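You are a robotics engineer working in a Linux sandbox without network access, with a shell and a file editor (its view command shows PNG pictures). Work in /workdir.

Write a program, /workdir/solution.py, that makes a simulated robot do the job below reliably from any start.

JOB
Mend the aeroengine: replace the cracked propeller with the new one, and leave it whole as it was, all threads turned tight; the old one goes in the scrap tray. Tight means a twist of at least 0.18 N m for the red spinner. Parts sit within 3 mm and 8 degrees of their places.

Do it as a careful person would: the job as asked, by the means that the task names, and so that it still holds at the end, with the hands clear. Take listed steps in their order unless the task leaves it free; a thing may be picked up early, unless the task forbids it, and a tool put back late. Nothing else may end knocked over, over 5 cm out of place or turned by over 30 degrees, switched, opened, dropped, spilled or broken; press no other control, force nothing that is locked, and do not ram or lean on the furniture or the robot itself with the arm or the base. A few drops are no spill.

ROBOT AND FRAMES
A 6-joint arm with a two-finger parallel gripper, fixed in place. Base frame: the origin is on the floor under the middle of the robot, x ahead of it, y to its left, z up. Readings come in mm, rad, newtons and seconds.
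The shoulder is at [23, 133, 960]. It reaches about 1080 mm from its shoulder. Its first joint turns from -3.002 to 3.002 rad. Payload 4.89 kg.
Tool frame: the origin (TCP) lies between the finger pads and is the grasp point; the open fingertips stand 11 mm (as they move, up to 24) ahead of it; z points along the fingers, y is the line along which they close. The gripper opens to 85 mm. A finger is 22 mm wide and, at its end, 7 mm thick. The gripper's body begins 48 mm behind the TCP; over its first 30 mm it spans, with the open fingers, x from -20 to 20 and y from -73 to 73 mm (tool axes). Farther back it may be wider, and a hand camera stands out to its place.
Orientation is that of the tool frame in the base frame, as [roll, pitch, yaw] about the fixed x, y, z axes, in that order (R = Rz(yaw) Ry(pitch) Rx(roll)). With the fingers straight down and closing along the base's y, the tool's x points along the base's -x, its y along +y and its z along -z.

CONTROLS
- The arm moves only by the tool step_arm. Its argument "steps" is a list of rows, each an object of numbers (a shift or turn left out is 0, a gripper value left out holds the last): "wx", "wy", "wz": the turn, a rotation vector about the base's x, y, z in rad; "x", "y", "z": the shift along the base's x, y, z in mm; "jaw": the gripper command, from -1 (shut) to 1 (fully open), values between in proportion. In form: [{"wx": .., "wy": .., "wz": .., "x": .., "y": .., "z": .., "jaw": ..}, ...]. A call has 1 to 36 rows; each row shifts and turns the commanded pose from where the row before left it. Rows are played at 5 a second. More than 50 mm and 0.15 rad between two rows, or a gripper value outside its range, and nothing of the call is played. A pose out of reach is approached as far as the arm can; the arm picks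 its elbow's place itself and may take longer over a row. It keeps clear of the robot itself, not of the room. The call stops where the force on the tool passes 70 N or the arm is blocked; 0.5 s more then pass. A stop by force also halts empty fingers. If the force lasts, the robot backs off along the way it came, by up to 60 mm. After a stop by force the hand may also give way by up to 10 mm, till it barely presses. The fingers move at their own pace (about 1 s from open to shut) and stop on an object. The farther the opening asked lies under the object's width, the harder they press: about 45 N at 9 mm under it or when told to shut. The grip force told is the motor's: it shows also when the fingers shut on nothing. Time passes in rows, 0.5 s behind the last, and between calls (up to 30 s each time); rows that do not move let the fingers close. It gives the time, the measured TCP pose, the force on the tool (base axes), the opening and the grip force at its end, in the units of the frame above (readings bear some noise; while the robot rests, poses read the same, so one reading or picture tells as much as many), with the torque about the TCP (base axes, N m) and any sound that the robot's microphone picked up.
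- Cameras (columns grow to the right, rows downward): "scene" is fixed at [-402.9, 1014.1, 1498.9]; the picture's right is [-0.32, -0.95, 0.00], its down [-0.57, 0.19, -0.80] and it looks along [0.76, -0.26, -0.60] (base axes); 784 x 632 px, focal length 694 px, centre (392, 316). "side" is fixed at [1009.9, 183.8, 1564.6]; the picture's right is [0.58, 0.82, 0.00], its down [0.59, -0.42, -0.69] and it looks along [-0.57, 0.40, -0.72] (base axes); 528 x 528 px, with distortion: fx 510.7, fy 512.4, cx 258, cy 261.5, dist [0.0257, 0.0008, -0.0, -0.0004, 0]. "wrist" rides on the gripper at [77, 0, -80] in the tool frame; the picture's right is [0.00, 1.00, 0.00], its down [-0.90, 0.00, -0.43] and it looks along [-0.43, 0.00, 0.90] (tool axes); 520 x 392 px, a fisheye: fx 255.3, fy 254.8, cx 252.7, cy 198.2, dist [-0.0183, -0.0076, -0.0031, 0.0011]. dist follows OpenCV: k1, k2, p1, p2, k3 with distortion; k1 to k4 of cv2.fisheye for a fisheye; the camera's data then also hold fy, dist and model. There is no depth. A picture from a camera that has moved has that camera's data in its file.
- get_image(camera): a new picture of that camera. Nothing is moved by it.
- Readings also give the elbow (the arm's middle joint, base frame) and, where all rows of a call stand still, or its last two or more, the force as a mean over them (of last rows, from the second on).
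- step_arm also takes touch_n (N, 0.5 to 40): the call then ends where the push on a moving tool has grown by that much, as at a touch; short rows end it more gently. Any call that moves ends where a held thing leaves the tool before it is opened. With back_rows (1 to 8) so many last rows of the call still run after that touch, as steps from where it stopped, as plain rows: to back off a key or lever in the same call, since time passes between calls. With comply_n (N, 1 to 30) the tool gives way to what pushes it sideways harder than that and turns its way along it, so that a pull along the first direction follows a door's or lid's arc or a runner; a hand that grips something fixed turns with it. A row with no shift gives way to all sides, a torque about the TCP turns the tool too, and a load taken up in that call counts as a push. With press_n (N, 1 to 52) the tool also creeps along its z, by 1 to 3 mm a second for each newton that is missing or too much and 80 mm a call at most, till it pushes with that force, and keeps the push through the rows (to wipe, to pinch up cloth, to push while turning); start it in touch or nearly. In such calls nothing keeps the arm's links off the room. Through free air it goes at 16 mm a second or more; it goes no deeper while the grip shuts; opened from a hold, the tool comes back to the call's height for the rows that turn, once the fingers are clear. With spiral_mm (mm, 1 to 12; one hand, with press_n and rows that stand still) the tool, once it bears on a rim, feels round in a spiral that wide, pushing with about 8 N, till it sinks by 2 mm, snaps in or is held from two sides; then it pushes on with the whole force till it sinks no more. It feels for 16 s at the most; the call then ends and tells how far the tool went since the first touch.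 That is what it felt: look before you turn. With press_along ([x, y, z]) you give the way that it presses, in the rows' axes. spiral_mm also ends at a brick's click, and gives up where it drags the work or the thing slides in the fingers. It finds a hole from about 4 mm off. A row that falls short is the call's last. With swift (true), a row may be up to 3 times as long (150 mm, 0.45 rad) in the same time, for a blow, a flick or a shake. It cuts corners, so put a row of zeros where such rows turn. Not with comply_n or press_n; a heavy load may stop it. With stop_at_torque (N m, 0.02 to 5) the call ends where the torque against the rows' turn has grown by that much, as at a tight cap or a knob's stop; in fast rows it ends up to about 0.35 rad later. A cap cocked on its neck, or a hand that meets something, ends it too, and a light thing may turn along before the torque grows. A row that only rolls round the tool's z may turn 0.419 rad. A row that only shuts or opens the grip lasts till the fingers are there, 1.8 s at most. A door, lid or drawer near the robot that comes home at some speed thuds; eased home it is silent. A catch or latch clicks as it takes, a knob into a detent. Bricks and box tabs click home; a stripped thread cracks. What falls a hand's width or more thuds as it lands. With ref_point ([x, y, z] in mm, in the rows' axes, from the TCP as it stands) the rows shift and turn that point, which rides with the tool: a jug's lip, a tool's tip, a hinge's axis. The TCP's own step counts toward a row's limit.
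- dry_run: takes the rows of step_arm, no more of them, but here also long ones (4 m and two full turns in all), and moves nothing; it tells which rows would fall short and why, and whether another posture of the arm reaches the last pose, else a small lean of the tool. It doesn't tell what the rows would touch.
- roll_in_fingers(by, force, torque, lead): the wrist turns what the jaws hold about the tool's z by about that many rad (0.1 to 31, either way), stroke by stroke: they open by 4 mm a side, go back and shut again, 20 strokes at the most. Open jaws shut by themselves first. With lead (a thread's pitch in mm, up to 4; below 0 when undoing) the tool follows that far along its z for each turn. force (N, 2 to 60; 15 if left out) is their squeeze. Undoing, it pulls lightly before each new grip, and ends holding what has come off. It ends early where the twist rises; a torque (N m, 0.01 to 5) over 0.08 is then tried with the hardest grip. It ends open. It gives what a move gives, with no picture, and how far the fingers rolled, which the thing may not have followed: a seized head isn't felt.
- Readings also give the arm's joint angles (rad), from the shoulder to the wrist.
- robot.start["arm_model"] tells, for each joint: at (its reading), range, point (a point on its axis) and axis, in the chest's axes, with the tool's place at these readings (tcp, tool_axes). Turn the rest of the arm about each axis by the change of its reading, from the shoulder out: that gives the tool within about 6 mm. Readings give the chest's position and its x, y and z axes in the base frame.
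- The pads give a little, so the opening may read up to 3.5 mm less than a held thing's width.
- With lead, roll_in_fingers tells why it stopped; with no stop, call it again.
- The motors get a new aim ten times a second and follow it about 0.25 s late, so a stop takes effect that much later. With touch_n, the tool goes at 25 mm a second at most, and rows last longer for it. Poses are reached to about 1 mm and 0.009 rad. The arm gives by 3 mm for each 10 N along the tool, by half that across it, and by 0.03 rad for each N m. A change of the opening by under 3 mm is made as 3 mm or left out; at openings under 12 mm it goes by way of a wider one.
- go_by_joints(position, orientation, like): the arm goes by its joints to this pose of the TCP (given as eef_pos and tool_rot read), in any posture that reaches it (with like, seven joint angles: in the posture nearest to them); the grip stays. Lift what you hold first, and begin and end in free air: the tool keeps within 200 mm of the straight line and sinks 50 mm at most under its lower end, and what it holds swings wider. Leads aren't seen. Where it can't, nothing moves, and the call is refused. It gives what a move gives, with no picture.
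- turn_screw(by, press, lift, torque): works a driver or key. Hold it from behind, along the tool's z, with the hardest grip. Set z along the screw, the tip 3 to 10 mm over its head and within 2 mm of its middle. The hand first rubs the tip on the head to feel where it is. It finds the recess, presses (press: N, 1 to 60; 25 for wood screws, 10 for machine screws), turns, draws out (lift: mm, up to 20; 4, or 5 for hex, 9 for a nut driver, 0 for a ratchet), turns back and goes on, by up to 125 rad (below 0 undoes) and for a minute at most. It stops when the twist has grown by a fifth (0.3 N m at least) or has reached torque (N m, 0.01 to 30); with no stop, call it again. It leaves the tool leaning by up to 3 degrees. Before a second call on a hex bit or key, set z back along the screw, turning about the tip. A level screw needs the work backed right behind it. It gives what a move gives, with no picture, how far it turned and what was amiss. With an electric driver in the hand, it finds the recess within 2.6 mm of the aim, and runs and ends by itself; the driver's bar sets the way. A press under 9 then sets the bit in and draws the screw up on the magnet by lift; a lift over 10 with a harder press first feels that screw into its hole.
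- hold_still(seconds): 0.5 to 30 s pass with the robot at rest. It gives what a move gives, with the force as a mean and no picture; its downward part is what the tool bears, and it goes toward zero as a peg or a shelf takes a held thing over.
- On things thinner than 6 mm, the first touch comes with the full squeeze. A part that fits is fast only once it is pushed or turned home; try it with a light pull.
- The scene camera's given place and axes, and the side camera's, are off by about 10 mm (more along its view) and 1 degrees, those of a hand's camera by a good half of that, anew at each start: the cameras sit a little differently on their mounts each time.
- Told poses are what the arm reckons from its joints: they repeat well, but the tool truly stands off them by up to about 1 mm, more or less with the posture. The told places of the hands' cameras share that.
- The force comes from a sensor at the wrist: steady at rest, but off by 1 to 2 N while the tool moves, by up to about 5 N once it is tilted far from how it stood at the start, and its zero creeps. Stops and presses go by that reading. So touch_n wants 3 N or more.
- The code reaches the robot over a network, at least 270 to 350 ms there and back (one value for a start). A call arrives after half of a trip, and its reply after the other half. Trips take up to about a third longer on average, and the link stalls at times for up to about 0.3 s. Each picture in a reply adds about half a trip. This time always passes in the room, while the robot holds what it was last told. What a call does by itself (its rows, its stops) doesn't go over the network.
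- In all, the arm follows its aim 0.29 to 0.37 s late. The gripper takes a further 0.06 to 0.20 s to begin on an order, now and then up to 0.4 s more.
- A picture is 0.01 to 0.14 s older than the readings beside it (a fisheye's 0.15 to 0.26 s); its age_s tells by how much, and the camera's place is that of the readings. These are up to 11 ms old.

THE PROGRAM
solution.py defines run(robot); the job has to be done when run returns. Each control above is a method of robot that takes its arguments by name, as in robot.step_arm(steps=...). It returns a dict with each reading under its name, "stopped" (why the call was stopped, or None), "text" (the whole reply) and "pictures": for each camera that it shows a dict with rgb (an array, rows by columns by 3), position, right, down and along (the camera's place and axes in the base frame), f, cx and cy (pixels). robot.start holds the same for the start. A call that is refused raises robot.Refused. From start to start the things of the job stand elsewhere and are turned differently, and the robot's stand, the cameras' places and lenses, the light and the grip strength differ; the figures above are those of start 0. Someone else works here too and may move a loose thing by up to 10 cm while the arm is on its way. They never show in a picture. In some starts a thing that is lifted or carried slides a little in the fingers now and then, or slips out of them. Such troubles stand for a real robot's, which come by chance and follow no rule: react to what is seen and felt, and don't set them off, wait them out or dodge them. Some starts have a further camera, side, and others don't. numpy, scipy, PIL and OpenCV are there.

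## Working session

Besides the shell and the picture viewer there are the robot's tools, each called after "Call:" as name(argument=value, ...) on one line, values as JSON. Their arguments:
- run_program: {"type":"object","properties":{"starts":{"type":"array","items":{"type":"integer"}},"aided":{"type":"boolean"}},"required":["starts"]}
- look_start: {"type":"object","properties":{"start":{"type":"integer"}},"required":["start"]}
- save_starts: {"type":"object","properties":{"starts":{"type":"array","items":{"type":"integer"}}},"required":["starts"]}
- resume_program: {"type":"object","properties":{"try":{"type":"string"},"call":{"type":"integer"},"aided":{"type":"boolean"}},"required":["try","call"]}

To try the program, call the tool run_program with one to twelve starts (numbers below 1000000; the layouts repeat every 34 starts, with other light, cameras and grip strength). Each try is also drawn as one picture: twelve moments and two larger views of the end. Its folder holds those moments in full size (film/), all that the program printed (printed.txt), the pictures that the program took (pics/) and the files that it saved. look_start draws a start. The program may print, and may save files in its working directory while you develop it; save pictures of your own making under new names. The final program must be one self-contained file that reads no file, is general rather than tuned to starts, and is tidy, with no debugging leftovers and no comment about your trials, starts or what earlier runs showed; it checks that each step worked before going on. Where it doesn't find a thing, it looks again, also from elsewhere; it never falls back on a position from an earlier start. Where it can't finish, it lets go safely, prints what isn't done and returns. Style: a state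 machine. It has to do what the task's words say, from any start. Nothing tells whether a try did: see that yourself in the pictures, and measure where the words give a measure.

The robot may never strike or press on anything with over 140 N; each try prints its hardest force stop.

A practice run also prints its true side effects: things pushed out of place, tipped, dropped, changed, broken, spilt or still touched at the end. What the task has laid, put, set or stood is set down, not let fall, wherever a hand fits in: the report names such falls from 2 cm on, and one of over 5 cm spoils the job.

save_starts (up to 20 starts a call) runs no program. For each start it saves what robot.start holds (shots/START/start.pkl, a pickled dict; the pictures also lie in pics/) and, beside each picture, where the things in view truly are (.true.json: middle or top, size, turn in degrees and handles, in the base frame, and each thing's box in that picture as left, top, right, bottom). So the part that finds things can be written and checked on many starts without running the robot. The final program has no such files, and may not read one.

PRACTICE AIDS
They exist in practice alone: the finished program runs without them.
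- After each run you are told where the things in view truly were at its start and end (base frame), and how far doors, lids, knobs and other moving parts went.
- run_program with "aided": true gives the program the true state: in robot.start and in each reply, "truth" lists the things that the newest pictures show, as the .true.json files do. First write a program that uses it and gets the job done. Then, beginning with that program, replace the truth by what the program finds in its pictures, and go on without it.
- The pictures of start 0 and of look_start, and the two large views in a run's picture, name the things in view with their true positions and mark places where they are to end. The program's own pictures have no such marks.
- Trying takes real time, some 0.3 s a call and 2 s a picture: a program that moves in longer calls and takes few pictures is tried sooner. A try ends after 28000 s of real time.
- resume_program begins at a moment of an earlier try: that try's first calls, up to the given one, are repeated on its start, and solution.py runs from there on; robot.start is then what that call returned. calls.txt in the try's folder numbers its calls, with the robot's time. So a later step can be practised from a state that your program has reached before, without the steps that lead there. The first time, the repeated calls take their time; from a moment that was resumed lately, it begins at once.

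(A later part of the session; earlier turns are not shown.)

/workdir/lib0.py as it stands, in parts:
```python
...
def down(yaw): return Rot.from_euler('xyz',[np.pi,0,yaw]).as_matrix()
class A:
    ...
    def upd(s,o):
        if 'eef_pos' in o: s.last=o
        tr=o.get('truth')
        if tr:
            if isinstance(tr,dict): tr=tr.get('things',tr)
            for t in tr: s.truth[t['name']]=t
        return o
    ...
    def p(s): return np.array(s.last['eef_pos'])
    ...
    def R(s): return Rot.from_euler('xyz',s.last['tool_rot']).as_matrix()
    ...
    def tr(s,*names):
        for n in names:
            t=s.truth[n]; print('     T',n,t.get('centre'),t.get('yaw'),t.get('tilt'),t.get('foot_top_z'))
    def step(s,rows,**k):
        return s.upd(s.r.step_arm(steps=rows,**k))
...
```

View /workdir/v/a.png

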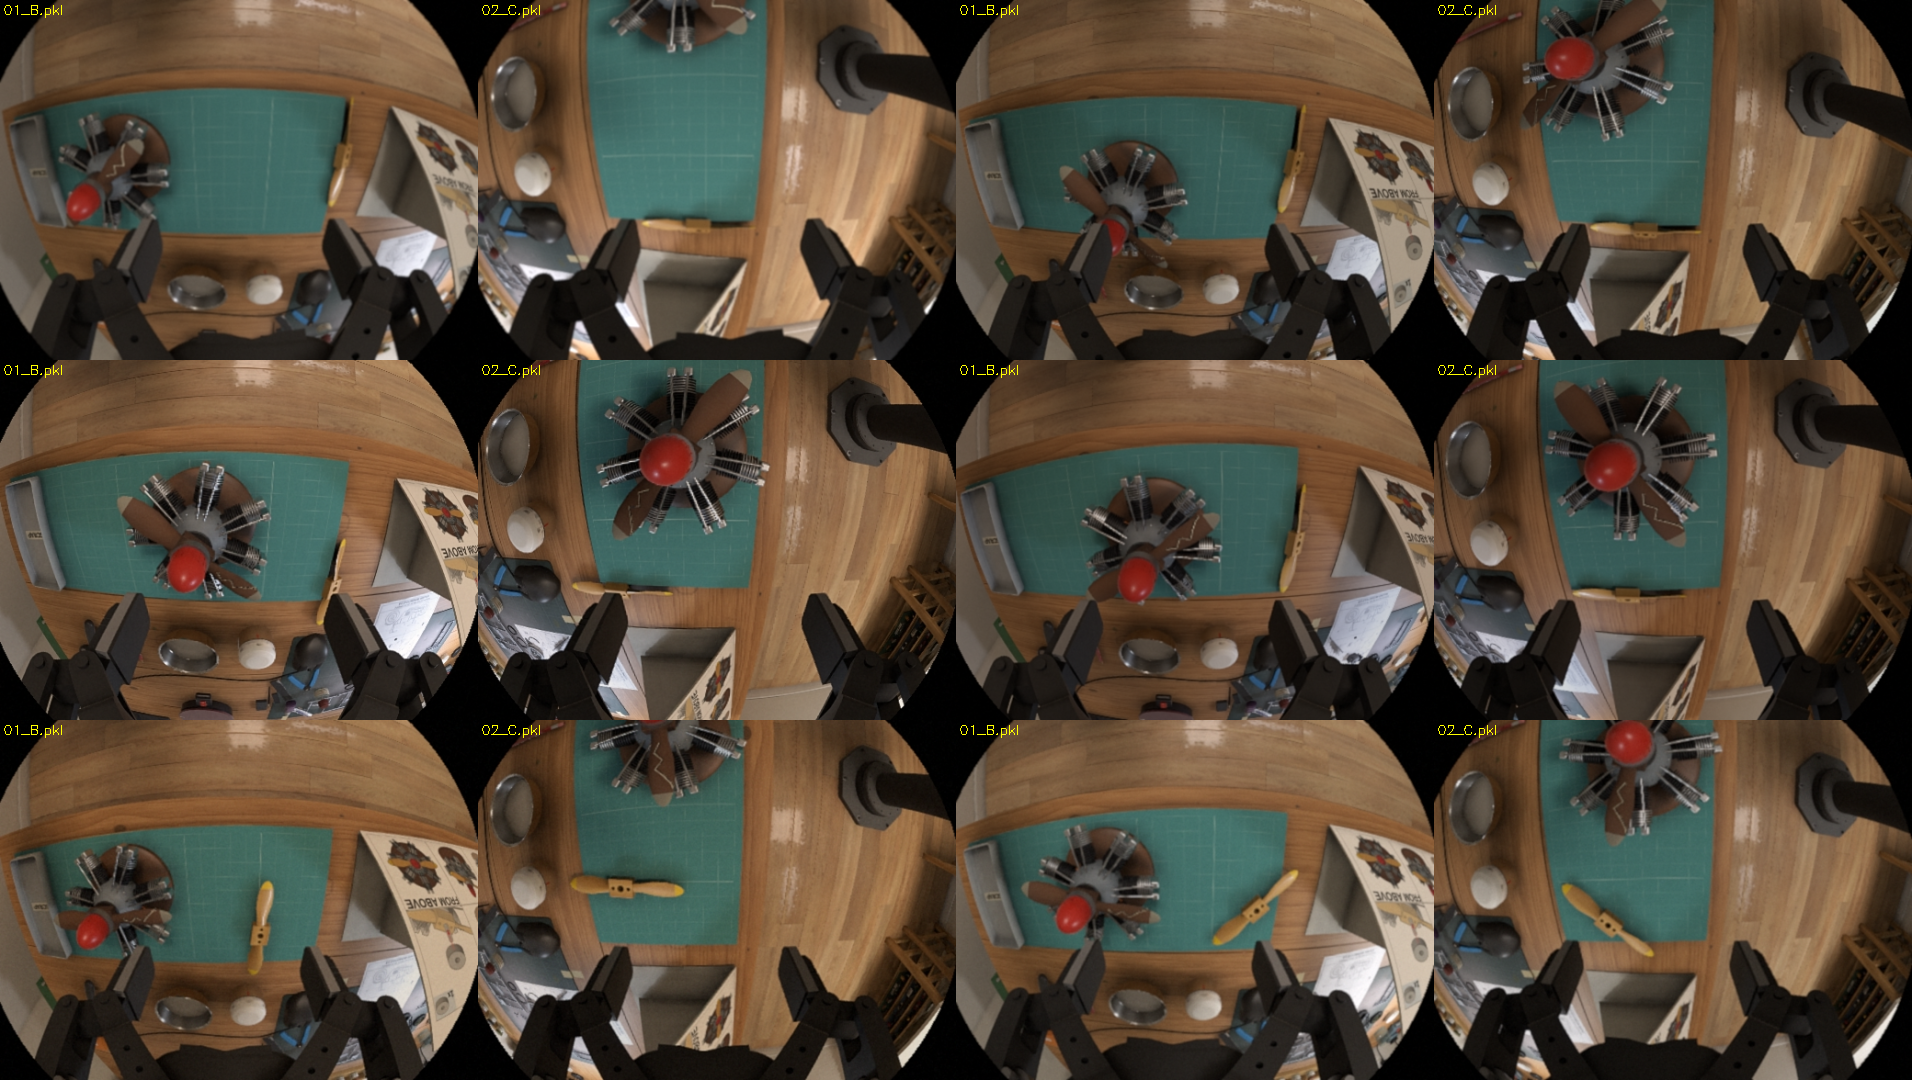

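```bash
cd /workdir; cat > exp.py <<'E'
import sys
def reach(p,R):
    a=R[:,2]; W=np.array(p)-a*241.9; d=W[:2]-[60,0]; t=np.arctan2(d[1],d[0])-np.arcsin(134/np.hypot(*d))
    n=np.array([-np.sin(t),np.cos(t),0]); e=np.cross(a,n); e/=np.linalg.norm(e)
    return 817-np.linalg.norm(W-100*e-134*n-[60,0,960])
class Lost(Exception): pass
def run(robot):
    log=open('log.txt','w'); so=sys.stdout; sys.stdout=log
    try: run2(robot)
    except Lost: pass
    finally: sys.stdout=so; log.close()
def run2(robot):
    a=A(robot)
    U=np.array([.7071,-.7071]);V=np.array([.7071,.7071]); t=a.truth['scrap tray']; M=np.array(t.get('top',t.get('centre'))[:2])-220*U
    Y=np.pi+0.785
    prev={}
    def pic(tag,held=None):
        a.pic(tag)
        for n,t in a.truth.items():
            c=np.array(t.get('centre',t.get('top')))
            if n==held: print(tag,'t',a.last['t'],'HELD',n,a.R.T@(c-a.p),t['yaw'],t['tilt'],a.last['finger_gap'])
            elif n in prev and np.linalg.norm((c-prev[n])[:2])>3: print(tag,'t',a.last['t'],'MOVED',n,prev[n],c,t.get('yaw'),t.get('tilt'))
            prev[n]=c
    def C(n): t=a.truth[n]; return np.array(t.get('centre',t.get('top')))
    def near(y): return Y+(y-Y+np.pi/2)%np.pi-np.pi/2
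    def fit(q,z,R):
        q=np.array(q)
        while reach([*q,z],R)<8: q=q-5*V
        return [*q,z]
    def go(*x,**k):
        o=a.go(*x,**k)
        if o['stopped'] and 'changed by as much' not in o['stopped']:
            print('STOP',o['text'].split('truth')[0].replace('\n',' ; ')); pic('stop'); a.upd(robot.hold_still(seconds=1)); pic('stop2'); a.tr('red spinner','hub plate','new propeller','cracked propeller'); raise Lost
    go(fit(M-50*V,1060,down(Y)),down(Y),tail=2); pic('A')
    e=C('red spinner')[:2]
    go(fit(e,1010,down(Y)),tail=2); pic('cal')
    e=C('red spinner')[:2]
    for dy in (0,1.57,-1.57): go([*e,955],down(Y+dy),tail=2); pic('cal')
    e=C('red spinner')[:2]
    go([*e,955],down(Y),jaw=0.1); go([*e,925.5],v=10); pic('pre')
    o=a.upd(robot.roll_in_fingers(by=-31,force=30,lead=-1.25,torque=0.4)); print(o['stopped'],o['fingers rolled'],a.p)
    pic('off','red spinner')
    go(a.p+[0,0,15],v=10); pic('lift','red spinner')
    ue=(e-M)@U; up=(C('new propeller')[:2]-M)@U
    u=ue+125 if ue<20 else ue-125
    s=M+u*U-75*V; h=M+u*U-10*V
    def put(q,z,n,Rr):
        go([*q,955],Rr); pic('carry',n); go([*q,z+12]); pic('low',n); go([*q,z-8],touch_n=4,v=2); a.step([{'jaw':0.1},{'x':0}]); go([*q,z+45]); pic('put'); go([*q,955])
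    put(s,816,'red spinner',down(Y))
    def take(n,z,yaw=None):
        for k in range(2):
            c=C(n)[:2]; R=down(Y) if yaw is None else down(near(np.radians(a.truth[n]['yaw'])))
            if k==0: go([*c,955],R,jaw=0.1); pic('high')
            else: go([*c,z+35],R); pic('above')
        c=C(n)[:2]; go([*c,z],v=8); a.step([{'jaw':-1}]); pic('grip',n); go([*c,z+40],v=8); pic('lift',n); go([*c,955])
    take('hub plate',915.5); put(h,813.5,'hub plate',down(Y))
    take('cracked propeller',902.5,1); put(C('scrap tray')[:2],818.5,'cracked propeller',down(Y))
    Re=down(near(np.radians(a.truth['model aeroengine']['yaw'])))
    go([*e,955],Re); go([*e,925]); pic('shaft'); go([*e,955],down(Y))
    def fitpart(n,z,Rr):
        go([*e,950],Rr); pic('over',n); d=(C(n)-a.p)[:2]; go([*(e-d),942],v=8); go(a.p+[0,0,-45],touch_n=4,v=2.5)
        for k in range(4):
            if a.p[2]<z+1: break
            a.step([{'x':0}]*3,press_n=8,spiral_mm=4); print(' spiral',a.p,a.last['stopped'][:70])
        pic('in',n)
    take('new propeller',814.5,1); fitpart('new propeller',902.5,Re); a.step([{'jaw':0.1},{'x':0}]); go([*e,935]); pic('on'); go([*e,955])
    take('hub plate',814.5); fitpart('hub plate',916.5,down(Y)); a.step([{'jaw':0.1},{'x':0}]); go([*e,940]); pic('on'); go([*e,955])
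    take('red spinner',814.5); fitpart('red spinner',931,down(Y))
    for k in range(2):
        o=a.upd(robot.roll_in_fingers(by=31,force=20,lead=1.25,torque=0.27)); print(o['stopped'],o['fingers rolled'],a.p)
        if o['stopped']: break
    go([*e,955]); pic('end'); a.tr('red spinner','hub plate','new propeller','cracked propeller','model aeroengine')
E
cat lib0.py exp.py > solution.py
```

```text
(no output)
```

Call:
run_program(starts=[1,3,5,7,17,21,24,33], aided=true)

```text
start 1: the program ran to its end; ended at 132 s after 42 calls; force stops 1, the hardest at 116 N; side effects: re plate is still touched; re spinner is still touched; picture: runs/010_start1/film.png
truly, at the start (base frame, mm): model aeroengine middle [681.0, 403.0, 850.0], turned -60.0 degrees; new propeller middle [541.0, 539.0, 796.0], turned 117.0 degrees; hub plate middle [679.0, 402.0, 895.0], turned -60.0 degrees; red spinner middle [679.0, 402.0, 918.0], turned -60.0 degrees; cracked propeller middle [679.0, 402.0, 884.0], turned -60.0 degrees; scrap tray top [815.0, 300.0, 793.0], turned -44.0 degrees
truly, at the end (base frame, mm): model aeroengine middle [609.0, 501.0, 856.0], turned -61.0 degrees; new propeller middle [541.0, 540.0, 796.0], turned 116.0 degrees; hub plate middle [613.0, 500.0, 902.0], turned -63.0 degrees; red spinner middle [616.0, 499.0, 927.0], turned 56.0 degrees; cracked propeller middle [612.0, 500.0, 890.0], turned -62.0 degrees; scrap tray top [815.0, 300.0, 793.0], turned -44.0 degrees; teal project board middle [658.0, 454.0, 784.0], turned -44.0 degrees; steel parts dish middle [742.0, 665.0, 801.0], turned -45.0 degrees; timer dial middle [643.0, 735.0, 828.0], turned to 0.0 degrees (shut 0.0, open 355.0); pencil middle [831.0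, 583.0, 784.0], turned 43.0 degrees; kitchen timer middle [643.0, 735.0, 797.0], turned -45.0 degrees; scrap tray middle [815.0, 300.0, 801.0], turned -44.0 degrees; black computer mouse middle [600.0, 856.0, 801.0], turned -42.0 degrees; right mouse button middle [630.0, 863.0, 810.0], turned to -0.0 degrees (shut 0.0, open 2.0); magnifying glass middle [955.0, 530.0, 789.0], turned 25.0 degrees; scroll wheel middle [622.0, 880.0, 802.0], turned to 0.0 degrees (shut 0.0, open 360.0)
truly, parts that move: timer dial turns from 0 (shut) to 355 (open) degrees: 0 at the start, 0 to 0 on the way, 0 at the end; right mouse button turns from 0 (shut) to 2 (open) degrees: -0 at the start, -0 to -0 on the way, -0 at the end; scroll wheel turns from 0 (shut) to 360 (open) degrees: 0 at the start, 0 to 0 on the way, 0 at the end; left mouse button turns from 0 (shut) to 2 (open) degrees: -0 at the start, -0 to -0 on the way, -0 at the end

start 3: the program ran to its end; ended at 131 s after 42 calls; force stops 1, the hardest at 124 N; side effects: re prop old is still touched; re plate is still touched; picture: runs/010_start3/film.png
truly, at the start (base frame, mm): model aeroengine middle [672.0, 455.0, 850.0], turned -46.0 degrees; new propeller middle [584.0, 591.0, 796.0], turned -106.0 degrees; hub plate middle [671.0, 454.0, 895.0], turned -46.0 degrees; red spinner middle [671.0, 454.0, 918.0], turned -46.0 degrees; cracked propeller middle [671.0, 454.0, 884.0], turned -46.0 degrees; scrap tray top [761.0, 338.0, 793.0], turned -45.0 degrees
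truly, at the end (base frame, mm): model aeroengine middle [564.0, 519.0, 857.0], turned -43.0 degrees; new propeller middle [585.0, 593.0, 796.0], turned -105.0 degrees; hub plate middle [561.0, 513.0, 904.0], turned -37.0 degrees; red spinner middle [560.0, 510.0, 927.0], turned 93.0 degrees; cracked propeller middle [562.0, 514.0, 893.0], turned -43.0 degrees; scrap tray top [761.0, 338.0, 793.0], turned -45.0 degrees; teal project board middle [605.0, 493.0, 784.0], turned -45.0 degrees; timer dial middle [643.0, 735.0, 828.0], turned to 0.0 degrees (shut 0.0, open 355.0); kitchen timer middle [643.0, 735.0, 797.0], turned -45.0 degrees; steel parts dish middle [742.0, 665.0, 801.0], turned -45.0 degrees; scrap tray middle [761.0, 338.0, 801.0], turned -45.0 degrees; pencil middle [831.0, 583.0, 784.0], turned 43.0 degrees; black computer mouse middle [600.0, 856.0, 801.0], turned -42.0 degrees; right mouse button middle [630.0, 863.0, 810.0], turned to -0.0 degrees (shut 0.0, open 2.0); left mouse button middle [603.0, 886.0, 810.0], turned to -0.0 degrees (shut 0.0, open 2.0); magnifying glass middle [955.0, 530.0, 789.0], turned 25.0 degrees
truly, parts that move: timer dial turns from 0 (shut) to 355 (open) degrees: 0 at the start, 0 to 0 on the way, 0 at the end; right mouse button turns from 0 (shut) to 2 (open) degrees: -0 at the start, -0 to -0 on the way, -0 at the end; scroll wheel turns from 0 (shut) to 360 (open) degrees: 0 at the start, 0 to 0 on the way, 0 at the end; left mouse button turns from 0 (shut) to 2 (open) degrees: -0 at the start, -0 to -0 on the way, -0 at the end

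start 5: the program ran to its end; ended at 135 s after 42 calls; force stops 1, the hardest at 97 N; side effects: re plate is still touched; picture: runs/010_start5/film.png
truly, at the start (base frame, mm): model aeroengine middle [603.0, 542.0, 850.0], turned -92.0 degrees; new propeller middle [474.0, 631.0, 796.0], turned 46.0 degrees; hub plate middle [601.0, 542.0, 895.0], turned -92.0 degrees; red spinner middle [601.0, 542.0, 918.0], turned -92.0 degrees; cracked propeller middle [601.0, 542.0, 884.0], turned -92.0 degrees; scrap tray top [792.0, 320.0, 793.0], turned -44.0 degrees
truly, at the end (base frame, mm): model aeroengine middle [669.0, 432.0, 850.0], turned -92.0 degrees; new propeller middle [474.0, 631.0, 796.0], turned 46.0 degrees; hub plate middle [668.0, 433.0, 898.0], turned -80.0 degrees; red spinner middle [668.0, 432.0, 921.0], turned -67.0 degrees; cracked propeller middle [667.0, 433.0, 884.0], turned -92.0 degrees; scrap tray top [792.0, 320.0, 793.0], turned -44.0 degrees; teal project board middle [635.0, 474.0, 784.0], turned -44.0 degrees; scrap tray middle [792.0, 320.0, 801.0], turned -44.0 degrees; pencil middle [831.0, 583.0, 784.0], turned 43.0 degrees; steel parts dish middle [742.0, 665.0, 801.0], turned -45.0 degrees; timer dial middle [643.0, 735.0, 828.0], turned to 0.0 degrees (shut 0.0, open 355.0); kitchen timer middle [643.0, 735.0, 797.0], turned -45.0 degrees; magnifying glass middle [955.0, 530.0, 789.0], turned 25.0 degrees; right mouse button middle [630.0, 863.0, 810.0], turned to -0.0 degrees (shut 0.0, open 2.0); black computer mouse middle [600.0, 856.0, 801.0], turned -42.0 degrees
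truly, parts that move: timer dial turns from 0 (shut) to 355 (open) degrees: 0 at the start, 0 to 0 on the way, 0 at the end; right mouse button turns from 0 (shut) to 2 (open) degrees: -0 at the start, -0 to -0 on the way, -0 at the end; scroll wheel turns from 0 (shut) to 360 (open) degrees: 0 at the start, 0 to 0 on the way, 0 at the end; left mouse button turns from 0 (shut) to 2 (open) degrees: -0 at the start, -0 to -0 on the way, -0 at the end

start 7: the program ran to its end; ended at 134 s after 42 calls; force stops 1, the hardest at 79 N; side effects: re plate is still touched; picture: runs/010_start7/film.png
truly, at the start (base frame, mm): model aeroengine middle [442.0, 659.0, 850.0], turned -54.0 degrees; new propeller middle [344.0, 760.0, 796.0], turned 45.0 degrees; hub plate middle [440.0, 658.0, 895.0], turned -54.0 degrees; red spinner middle [440.0, 658.0, 918.0], turned -54.0 degrees; cracked propeller middle [440.0, 658.0, 884.0], turned -54.0 degrees; scrap tray top [658.0, 445.0, 793.0], turned -45.0 degrees
truly, at the end (base frame, mm): model aeroengine middle [526.0, 566.0, 851.0], turned -54.0 degrees; new propeller middle [344.0, 760.0, 796.0], turned 45.0 degrees; hub plate middle [526.0, 566.0, 898.0], turned -52.0 degrees; red spinner middle [526.0, 566.0, 921.0], turned -7.0 degrees; cracked propeller middle [526.0, 566.0, 885.0], turned -54.0 degrees; scrap tray top [658.0, 445.0, 793.0], turned -45.0 degrees; teal project board middle [503.0, 601.0, 784.0], turned -45.0 degrees; scrap tray middle [658.0, 445.0, 801.0], turned -45.0 degrees; steel parts dish middle [636.0, 771.0, 801.0], turned -45.0 degrees; pencil middle [725.0, 689.0, 784.0], turned 43.0 degrees; timer dial middle [537.0, 841.0, 828.0], turned to 0.0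 degrees (shut 0.0, open 355.0); kitchen timer middle [537.0, 841.0, 797.0], turned -45.0 degrees; magnifying glass middle [849.0, 636.0, 789.0], turned 25.0 degrees; black computer mouse middle [494.0, 962.0, 801.0], turned -42.0 degrees
truly, parts that move: timer dial turns from 0 (shut) to 355 (open) degrees: 0 at the start, 0 to 0 on the way, 0 at the end; right mouse button turns from 0 (shut) to 2 (open) degrees: -0 at the start, -0 to -0 on the way, -0 at the end; left mouse button turns from 0 (shut) to 2 (open) degrees: -0 at the start, -0 to -0 on the way, -0 at the end; scroll wheel turns from 0 (shut) to 360 (open) degrees: 0 at the start, 0 to 0 on the way, 0 at the end; nipper handle turns from 0 (shut) to 18 (open) degrees: -0 at the start, -0 to -0 on the way, -0 at the end

start 17: the program ran to its end; ended at 130 s after 42 calls; force stops 1, the hardest at 85 N; side effects: re plate is still touched; re spinner is still touched; picture: runs/010_start17/film.png
truly, at the start (base frame, mm): model aeroengine middle [578.0, 537.0, 850.0], turned -30.0 degrees; new propeller middle [400.0, 637.0, 796.0], turned -113.0 degrees; hub plate middle [577.0, 536.0, 895.0], turned -30.0 degrees; red spinner middle [577.0, 536.0, 918.0], turned -30.0 degrees; cracked propeller middle [577.0, 536.0, 884.0], turned -30.0 degrees; scrap tray top [689.0, 398.0, 793.0], turned -46.0 degrees
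truly, at the end (base frame, mm): model aeroengine middle [475.0, 605.0, 856.0], turned -31.0 degrees; new propeller middle [400.0, 638.0, 796.0], turned -113.0 degrees; hub plate middle [480.0, 604.0, 903.0], turned -28.0 degrees; red spinner middle [482.0, 603.0, 926.0], turned 117.0 degrees; cracked propeller middle [478.0, 603.0, 890.0], turned -31.0 degrees; scrap tray top [689.0, 398.0, 793.0], turned -46.0 degrees; teal project board middle [537.0, 558.0, 784.0], turned -46.0 degrees; timer dial middle [573.0, 806.0, 828.0], turned to 0.0 degrees (shut 0.0, open 355.0); kitchen timer middle [573.0, 806.0, 797.0], turned -45.0 degrees; steel parts dish middle [672.0, 735.0, 801.0], turned -45.0 degrees; pencil middle [760.0, 654.0, 784.0], turned 43.0 degrees; scrap tray middle [689.0, 398.0, 801.0], turned -46.0 degrees; magnifying glass middle [884.0, 601.0, 789.0], turned 25.0 degrees
truly, parts that move: timer dial turns from 0 (shut) to 355 (open) degrees: 0 at the start, 0 to 0 on the way, 0 at the end; right mouse button turns from 0 (shut) to 2 (open) degrees: -0 at the start, -0 to -0 on the way, -0 at the end; left mouse button turns from 0 (shut) to 2 (open) degrees: -0 at the start, -0 to -0 on the way, -0 at the end; scroll wheel turns from 0 (shut) to 360 (open) degrees: 0 at the start, 0 to 0 on the way, 0 at the end

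start 21: the program ran to its end; ended at 135 s after 42 calls; force stops 1, the hardest at 104 N; side effects: re plate is still touched; picture: runs/010_start21/film.png
truly, at the start (base frame, mm): model aeroengine middle [470.0, 608.0, 850.0], turned -88.0 degrees; new propeller middle [352.0, 712.0, 796.0], turned 30.0 degrees; hub plate middle [469.0, 608.0, 895.0], turned -88.0 degrees; red spinner middle [469.0, 608.0, 918.0], turned -88.0 degrees; cracked propeller middle [469.0, 608.0, 884.0], turned -88.0 degrees; scrap tray top [652.0, 426.0, 793.0], turned -46.0 degrees
truly, at the end (base frame, mm): model aeroengine middle [554.0, 515.0, 850.0], turned -89.0 degrees; new propeller middle [352.0, 712.0, 796.0], turned 30.0 degrees; hub plate middle [554.0, 515.0, 898.0], turned -83.0 degrees; red spinner middle [553.0, 515.0, 921.0], turned -15.0 degrees; cracked propeller middle [553.0, 515.0, 884.0], turned -88.0 degrees; scrap tray top [652.0, 426.0, 793.0], turned -46.0 degrees; teal project board middle [499.0, 583.0, 784.0], turned -46.0 degrees; scrap tray middle [652.0, 426.0, 801.0], turned -46.0 degrees; pencil middle [725.0, 689.0, 784.0], turned 43.0 degrees; steel parts dish middle [636.0, 771.0, 801.0], turned -45.0 degrees; timer dial middle [537.0, 841.0, 828.0], turned to 0.0 degrees (shut 0.0, open 355.0); kitchen timer middle [537.0, 841.0, 797.0], turned -45.0 degrees; magnifying glass middle [849.0, 636.0, 789.0], turned 25.0 degrees
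truly, parts that move: timer dial turns from 0 (shut) to 355 (open) degrees: 0 at the start, 0 to 0 on the way, 0 at the end; right mouse button turns from 0 (shut) to 2 (open) degrees: -0 at the start, -0 to -0 on the way, -0 at the end; left mouse button turns from 0 (shut) to 2 (open) degrees: -0 at the start, -0 to -0 on the way, -0 at the end; scroll wheel turns from 0 (shut) to 360 (open) degrees: 0 at the start, 0 to 0 on the way, 0 at the end

start 24: the program ran to its end; ended at 136 s after 42 calls; force stops 1, the hardest at 81 N; side effects: re plate is still touched; re spinner is still touched; picture: runs/010_start24/film.png
truly, at the start (base frame, mm): model aeroengine middle [633.0, 550.0, 850.0], turned -63.0 degrees; new propeller middle [529.0, 689.0, 796.0], turned -111.0 degrees; hub plate middle [632.0, 549.0, 895.0], turned -63.0 degrees; red spinner middle [632.0, 549.0, 918.0], turned -63.0 degrees; cracked propeller middle [632.0, 549.0, 884.0], turned -63.0 degrees; scrap tray top [747.0, 405.0, 793.0], turned -45.0 degrees
truly, at the end (base frame, mm): model aeroengine middle [526.0, 614.0, 857.0], turned -58.0 degrees; new propeller middle [529.0, 690.0, 796.0], turned -110.0 degrees; hub plate middle [523.0, 609.0, 905.0], turned -62.0 degrees; red spinner middle [522.0, 605.0, 927.0], turned 89.0 degrees; cracked propeller middle [523.0, 610.0, 891.0], turned -58.0 degrees; scrap tray top [747.0, 405.0, 793.0], turned -45.0 degrees; teal project board middle [591.0, 561.0, 784.0], turned -45.0 degrees; timer dial middle [608.0, 841.0, 828.0], turned to 0.0 degrees (shut 0.0, open 355.0); steel parts dish middle [707.0, 771.0, 801.0], turned -45.0 degrees; kitchen timer middle [608.0, 841.0, 797.0], turned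 -45.0 degrees; pencil middle [795.0, 689.0, 784.0], turned 43.0 degrees; scrap tray middle [747.0, 405.0, 801.0], turned -45.0 degrees; black computer mouse middle [565.0, 962.0, 801.0], turned -42.0 degrees; right mouse button middle [595.0, 969.0, 810.0], turned to -0.0 degrees (shut 0.0, open 2.0); aeroengine leaflet middle [237.0, 921.0, 913.0], turned -43.0 degrees; magnifying glass middle [919.0, 636.0, 789.0], turned 25.0 degrees
truly, parts that move: timer dial turns from 0 (shut) to 355 (open) degrees: 0 at the start, 0 to 0 on the way, 0 at the end; right mouse button turns from 0 (shut) to 2 (open) degrees: -0 at the start, -0 to -0 on the way, -0 at the end; left mouse button turns from 0 (shut) to 2 (open) degrees: -0 at the start, -0 to -0 on the way, -0 at the end

start 33: the program ran to its end; ended at 134 s after 42 calls; force stops 1, the hardest at 79 N; side effects: re plate is still touched; picture: runs/010_start33/film.png
truly, at the start (base frame, mm): model aeroengine middle [499.0, 643.0, 850.0], turned -57.0 degrees; new propeller middle [375.0, 747.0, 796.0], turned 26.0 degrees; hub plate middle [498.0, 642.0, 895.0], turned -57.0 degrees; red spinner middle [498.0, 642.0, 918.0], turned -57.0 degrees; cracked propeller middle [498.0, 642.0, 884.0], turned -57.0 degrees; scrap tray top [703.0, 463.0, 793.0], turned -46.0 degrees
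truly, at the end (base frame, mm): model aeroengine middle [597.0, 560.0, 851.0], turned -59.0 degrees; new propeller middle [375.0, 747.0, 796.0], turned 26.0 degrees; hub plate middle [596.0, 560.0, 899.0], turned -55.0 degrees; red spinner middle [596.0, 560.0, 921.0], turned 7.0 degrees; cracked propeller middle [596.0, 560.0, 885.0], turned -59.0 degrees; scrap tray top [703.0, 463.0, 793.0], turned -46.0 degrees; teal project board middle [550.0, 621.0, 784.0], turned -46.0 degrees; scrap tray middle [703.0, 463.0, 801.0], turned -46.0 degrees; pencil middle [725.0, 760.0, 784.0], turned 43.0 degrees; steel parts dish middle [636.0, 841.0, 801.0], turned -45.0 degrees; magnifying glass middle [849.0, 707.0, 789.0], turned 25.0 degrees; timer dial middle [537.0, 912.0, 828.0], turned to 0.0 degrees (shut 0.0, open 355.0); kitchen timer middle [537.0, 912.0, 797.0], turned -45.0 degrees
truly, parts that move: timer dial turns from 0 (shut) to 355 (open) degrees: 0 at the start, 0 to 0 on the way, 0 at the end; right mouse button turns from 0 (shut) to 2 (open) degrees: -0 at the start, -0 to -0 on the way, -0 at the end; left mouse button turns from 0 (shut) to 2 (open) degrees: -0 at the start, -0 to -0 on the way, -0 at the end
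```

```bash
cd /workdir; for d in runs/010*; do echo == $d; python3 - $d/log.txt <<'E'
import sys,re
last={}
for l in open(sys.argv[1]):
    l=l.strip()
    m=re.search(r'HELD (.*) \[(.*)\] (\S+) (\S+)',l)
    if m:
        v=[float(x) for x in m[2].split()]
        o=last.get(m[1]); last[m[1]]=v
        if l.startswith(('grip','off')) or (o and max(abs(a-b) for a,b in zip(v,o))<1.6 and float(m[4])<3): continue
    if l.startswith('put') and 'MOVED' in l or l.startswith('T '): continue
    print(l[:330])
E
done
```

```text
== runs/010_start1
None -14.835 [679.4 402.7 929.2]
lift t 95.8 HELD red spinner [-0.24  0.65 22.8 ] 69.0 0 44.1
carry t 100.9 HELD red spinner [ -50.5  -124.51   35.6 ] 69.0 0 44.1
low t 103.4 HELD red spinner [ -50.44 -124.83  -93.1 ] 69.0 0 44.1
carry t 126.9 MOVED model aeroengine [681. 403. 886.] [602. 502. 886.] -61.0 0
carry t 126.9 MOVED red spinner [679. 403. 957.] [601. 501. 956.] 62.0 0
carry t 126.9 MOVED cracked propeller [680. 403. 920.] [601. 501. 920.] -61.0 0
STOP t: 129.0 ; eef_pos: [612.4, 499.8, 926.5] ; tool_rot: [3.125, 0.028, -2.358] ; force: [2.3, -2.4, 4.6] ; moment: [0.09, 0.08, 0.0] ; finger_gap: 37.2 ; gripper_force: 9.4 ; joint angles: [0.546, 0.651, 0.0, 1.264, 1.937, 1.546, -0.236] ; elbow: [277.0, 140.0, 1298.0] ; joints allow a turn about the tool's z of: [3.142, -2.7
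stop t 129.0 MOVED model aeroengine [602. 502. 886.] [609. 500. 856.] -61.0 7
stop t 129.0 MOVED hub plate [601. 501. 934.] [613. 499. 902.] -63.0 7
stop t 129.0 MOVED red spinner [601. 501. 956.] [616. 499. 927.] 56.0 7
stop t 129.0 MOVED cracked propeller [601. 501. 920.] [612. 499. 890.] -62.0 7
== runs/010_start17
None -15.01 [576.6 535.7 929.8]
lift t 94.5 HELD red spinner [ 0.62 -0.22 23.8 ] 110.0 0 44.0
carry t 99.7 HELD red spinner [ -92.82 -126.65   34.79] 110.0 0 44.0
low t 102.1 HELD red spinner [ -94.2  -125.37  -92.79] 110.0 0 44.0
carry t 125.1 MOVED model aeroengine [578. 536. 885.] [469. 606. 886.] -30.0 1
carry t 125.1 MOVED red spinner [578. 535. 956.] [468. 605. 957.] 121.0 1
carry t 125.1 MOVED cracked propeller [577. 534. 920.] [468. 605. 920.] -30.0 1
STOP t: 127.2 ; eef_pos: [479.7, 603.1, 922.2] ; tool_rot: [3.124, 0.021, -2.363] ; force: [-1.2, -3.3, 1.6] ; moment: [-0.04, 0.07, 0.02] ; finger_gap: 32.4 ; gripper_force: 34.1 ; joint angles: [0.773, 0.63, 0.0, 1.307, 1.96, 1.553, -0.005] ; elbow: [233.9, 179.9, 1303.0] ; joints allow a turn about the tool's z of: [2.967, -2
stop t 127.2 MOVED model aeroengine [469. 606. 886.] [475. 605. 856.] -30.0 6
stop t 127.2 MOVED hub plate [468. 605. 935.] [480. 603. 903.] -28.0 5
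stop t 127.2 MOVED red spinner [468. 605. 957.] [482. 603. 926.] 117.0 6
stop t 127.2 MOVED cracked propeller [468. 605. 920.] [478. 603. 890.] -30.0 6
== runs/010_start21
None -15.184 [469.2 608.1 928.9]
lift t 96.6 HELD red spinner [ 0.02 -0.26 22.6 ] 63.0 0 44.9
carry t 102.1 HELD red spinner [-74.19 124.65  35.15] -12.0 0 44.9
low t 104.7 HELD red spinner [-74.83 124.42 -92.23] -12.0 0 44.9
carry t 129.5 MOVED model aeroengine [471. 608. 887.] [553. 514. 887.] -89.0 1
carry t 129.5 MOVED red spinner [469. 608. 957.] [551. 514. 957.] -15.0 1
carry t 129.5 MOVED cracked propeller [469. 608. 921.] [552. 514. 921.] -88.0 1
STOP t: 131.8 ; eef_pos: [553.0, 515.0, 914.9] ; tool_rot: [-3.14, 0.027, -2.355] ; force: [-4.2, -3.1, -1.3] ; moment: [-0.19, 0.04, 0.04] ; finger_gap: 34.0 ; gripper_force: 43.4 ; joint angles: [0.618, 0.586, 0.0, 1.403, 2.016, 1.569, -0.169] ; elbow: [248.0, 142.1, 1313.9] ; joints allow a turn about the tool's z of: [3.142,
== runs/010_start24
None -15.01 [632.5 548.8 929.2]
lift t 98.5 HELD red spinner [-0.44  0.02 23.2 ] 76.0 0 43.6
carry t 103.9 HELD red spinner [ -95.01 -125.26   34.84] 76.0 0 43.6
low t 106.5 HELD red spinner [ -95.58 -125.51  -93.05] 76.0 0 43.6
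carry t 130.8 MOVED model aeroengine [634. 550. 887.] [523. 617. 886.] -63.0 0
carry t 130.8 MOVED red spinner [632. 549. 958.] [522. 616. 957.] 84.0 0
carry t 130.8 MOVED cracked propeller [632. 549. 921.] [522. 616. 920.] -63.0 0
STOP t: 132.9 ; eef_pos: [524.0, 609.6, 923.5] ; tool_rot: [3.129, -0.011, -2.348] ; force: [-1.4, -5.4, -2.6] ; moment: [-0.17, 0.01, 0.02] ; finger_gap: 32.4 ; gripper_force: 38.7 ; joint angles: [0.74, 0.723, 0.0, 1.14, 1.852, 1.56, -0.052] ; elbow: [263.0, 195.0, 1279.1] ; joints allow a turn about the tool's z of: [2.967, -
stop t 132.9 MOVED model aeroengine [523. 617. 886.] [525. 613. 858.] -60.0 6
stop t 132.9 MOVED hub plate [522. 616. 935.] [523. 608. 905.] -62.0 6
stop t 132.9 MOVED red spinner [522. 616. 957.] [522. 605. 929.] 88.0 6
stop t 132.9 MOVED cracked propeller [522. 616. 920.] [523. 609. 892.] -59.0 6
== runs/010_start3
None -14.835 [670.9 454.1 928.9]
lift t 95.7 HELD red spinner [ 0.04  0.15 22.7 ] 83.0 0 44.8
carry t 100.7 HELD red spinner [ -93.6  -125.55   34.71] 83.0 0 44.8
low t 103.1 HELD red spinner [ -92.93 -124.89  -93.89] 83.0 0 44.8
carry t 126.0 MOVED model aeroengine [672. 456. 887.] [563. 522. 886.] -46.0 0
carry t 126.0 MOVED red spinner [671. 455. 958.] [563. 521. 957.] 89.0 0
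carry t 126.0 MOVED cracked propeller [671. 455. 921.] [562. 522. 920.] -46.0 0
STOP t: 128.1 ; eef_pos: [563.8, 515.0, 920.1] ; tool_rot: [3.121, -0.019, -2.346] ; force: [-2.6, -5.5, -5.3] ; moment: [-0.15, 0.07, -0.01] ; finger_gap: 34.0 ; gripper_force: 35.5 ; joint angles: [0.604, 0.618, 0.0, 1.321, 1.918, 1.553, -0.192] ; elbow: [259.0, 145.9, 1306.0] ; joints allow a turn about the tool's z of: [3.14
stop t 128.1 MOVED model aeroengine [563. 522. 886.] [564. 518. 857.] -43.0 7
stop t 128.1 MOVED hub plate [562. 521. 935.] [561. 512. 905.] -37.0 6
stop t 128.1 MOVED red spinner [563. 521. 957.] [560. 509. 927.] 93.0 7
stop t 128.1 MOVED cracked propeller [562. 522. 920.] [562. 513. 893.] -43.0 7
== runs/010_start33
None -15.184 [499.2 641.7 928.3]
lift t 95.3 HELD red spinner [-1.09 -0.27 22.2 ] 91.0 0 44.1
carry t 100.7 HELD red spinner [-56.95 123.75  34.54] -2.0 0 44.1
low t 103.1 HELD red spinner [-57.28 124.58 -92.03] -2.0 0 44.1
carry t 128.6 MOVED model aeroengine [500. 643. 887.] [595. 560. 886.] -59.0 1
carry t 128.6 MOVED red spinner [499. 642. 957.] [592. 560. 956.] 7.0 1
carry t 128.6 MOVED cracked propeller [499. 642. 921.] [593. 560. 920.] -58.0 1
STOP t: 130.8 ; eef_pos: [596.1, 559.6, 916.8] ; tool_rot: [-3.14, 0.019, -2.353] ; force: [-2.8, -7.4, 0.6] ; moment: [-0.01, 0.13, 0.01] ; finger_gap: 33.2 ; gripper_force: 33.3 ; joint angles: [0.634, 0.735, 0.0, 1.143, 1.899, 1.569, -0.155] ; elbow: [285.9, 173.9, 1275.2] ; joints allow a turn about the tool's z of: [3.142, 
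stop t 130.8 MOVED red spinner [592. 560. 956.] [596. 560. 921.] 7.0 1
== runs/010_start5
None -15.01 [600.6 542.5 929.6]
lift t 98.5 HELD red spinner [ 0.33  0.68 23.7 ] 48.0 0 44.7
carry t 103.8 HELD red spinner [-98.2  125.52  35.94] -45.0 0 44.7
low t 106.2 HELD red spinner [-97.36 124.34 -92.6 ] -45.0 0 44.7
carry t 129.4 MOVED model aeroengine [603. 543. 886.] [669. 432. 886.] -92.0 0
carry t 129.4 MOVED red spinner [602. 543. 957.] [667. 432. 956.] -67.0 0
carry t 129.4 MOVED cracked propeller [602. 543. 920.] [667. 432. 920.] -93.0 0
STOP t: 131.6 ; eef_pos: [667.4, 432.1, 915.9] ; tool_rot: [-3.14, 0.017, -2.356] ; force: [-3.6, -2.6, -1.3] ; moment: [-0.14, 0.18, -0.01] ; finger_gap: 33.9 ; gripper_force: 41.9 ; joint angles: [0.436, 0.663, 0.0, 1.269, 1.95, 1.567, -0.349] ; elbow: [294.0, 117.0, 1295.2] ; joints allow a turn about the tool's z of: [3.316,
== runs/010_start7
None -15.359 [440.8 657.6 930. ]
lift t 97.0 HELD red spinner [-0.94 -0.27 24.09] 105.0 0 44.4
carry t 102.7 HELD red spinner [-70.45 124.1   35.55] -9.0 0 44.4
low t 105.3 HELD red spinner [-71.57 123.31 -91.75] -9.0 0 44.4
carry t 129.0 MOVED model aeroengine [443. 659. 885.] [525. 565. 886.] -54.0 0
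carry t 129.0 MOVED red spinner [441. 658. 955.] [523. 564. 956.] -7.0 0
carry t 129.0 MOVED cracked propeller [441. 658. 919.] [523. 564. 920.] -54.0 0
STOP t: 131.2 ; eef_pos: [526.5, 566.4, 915.7] ; tool_rot: [3.14, 0.016, -2.355] ; force: [-2.2, -5.4, -0.3] ; moment: [-0.12, 0.14, 0.0] ; finger_gap: 33.6 ; gripper_force: 32.0 ; joint angles: [0.696, 0.639, 0.0, 1.311, 1.965, 1.567, -0.091] ; elbow: [250.0, 168.0, 1301.0] ; joints allow a turn about the tool's z of: [3.142, -
stop t 131.2 MOVED hub plate [523. 565. 934.] [526. 566. 898.] -52.0 0
stop t 131.2 MOVED red spinner [523. 564. 956.] [526. 566. 921.] -7.0 1
stop t 131.2 MOVED cracked propeller [523. 564. 920.] [526. 566. 885.] -54.0 1
```

```bash
cd /workdir; python3 - <<'E'
s=open('exp.py').read()
s=s.replace("""    o=a.upd(robot.roll_in_fingers(by=-31,force=30,lead=-1.25,torque=0.4)); print(o['stopped'],o['fingers rolled'],a.p)
""","""    for k in range(4):
        o=a.upd(robot.roll_in_fingers(by=-31,force=30,lead=-1.25,torque=0.4)); print(o['stopped'],o['fingers rolled'],a.p)
        if o['stopped']: break
    if 'come off' not in str(o['stopped']): raise Lost
""").replace("""    for k in range(2):
        o=a.upd(robot.roll""","""    for k in range(4):
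        o=a.upd(robot.roll""")
open('exp.py','w').write(s)
E
cat lib0.py exp.py > solution.py
cat > showlog.py <<'E'
import sys,re
for d in sys.argv[1:]:
  print('==',d); last={}
  for l in open(d+'/log.txt'):
    l=l.strip()
    m=re.search(r'HELD (.*) \[(.*)\] (\S+) (\S+)',l)
    if m:
        v=[float(x) for x in m[2].split()]
        o=last.get(m[1]); last[m[1]]=v
        if l.startswith(('grip','off')) or (o and max(abs(a-b) for a,b in zip(v,o))<1.6 and float(m[4])<3): continue
    if l.startswith(('put','on ')) and 'MOVED' in l or l.startswith(('spiral','None')): continue
    print(re.sub(r'joint angles.*joints allow','',l)[:400])
E
```

```text
(no output)
```

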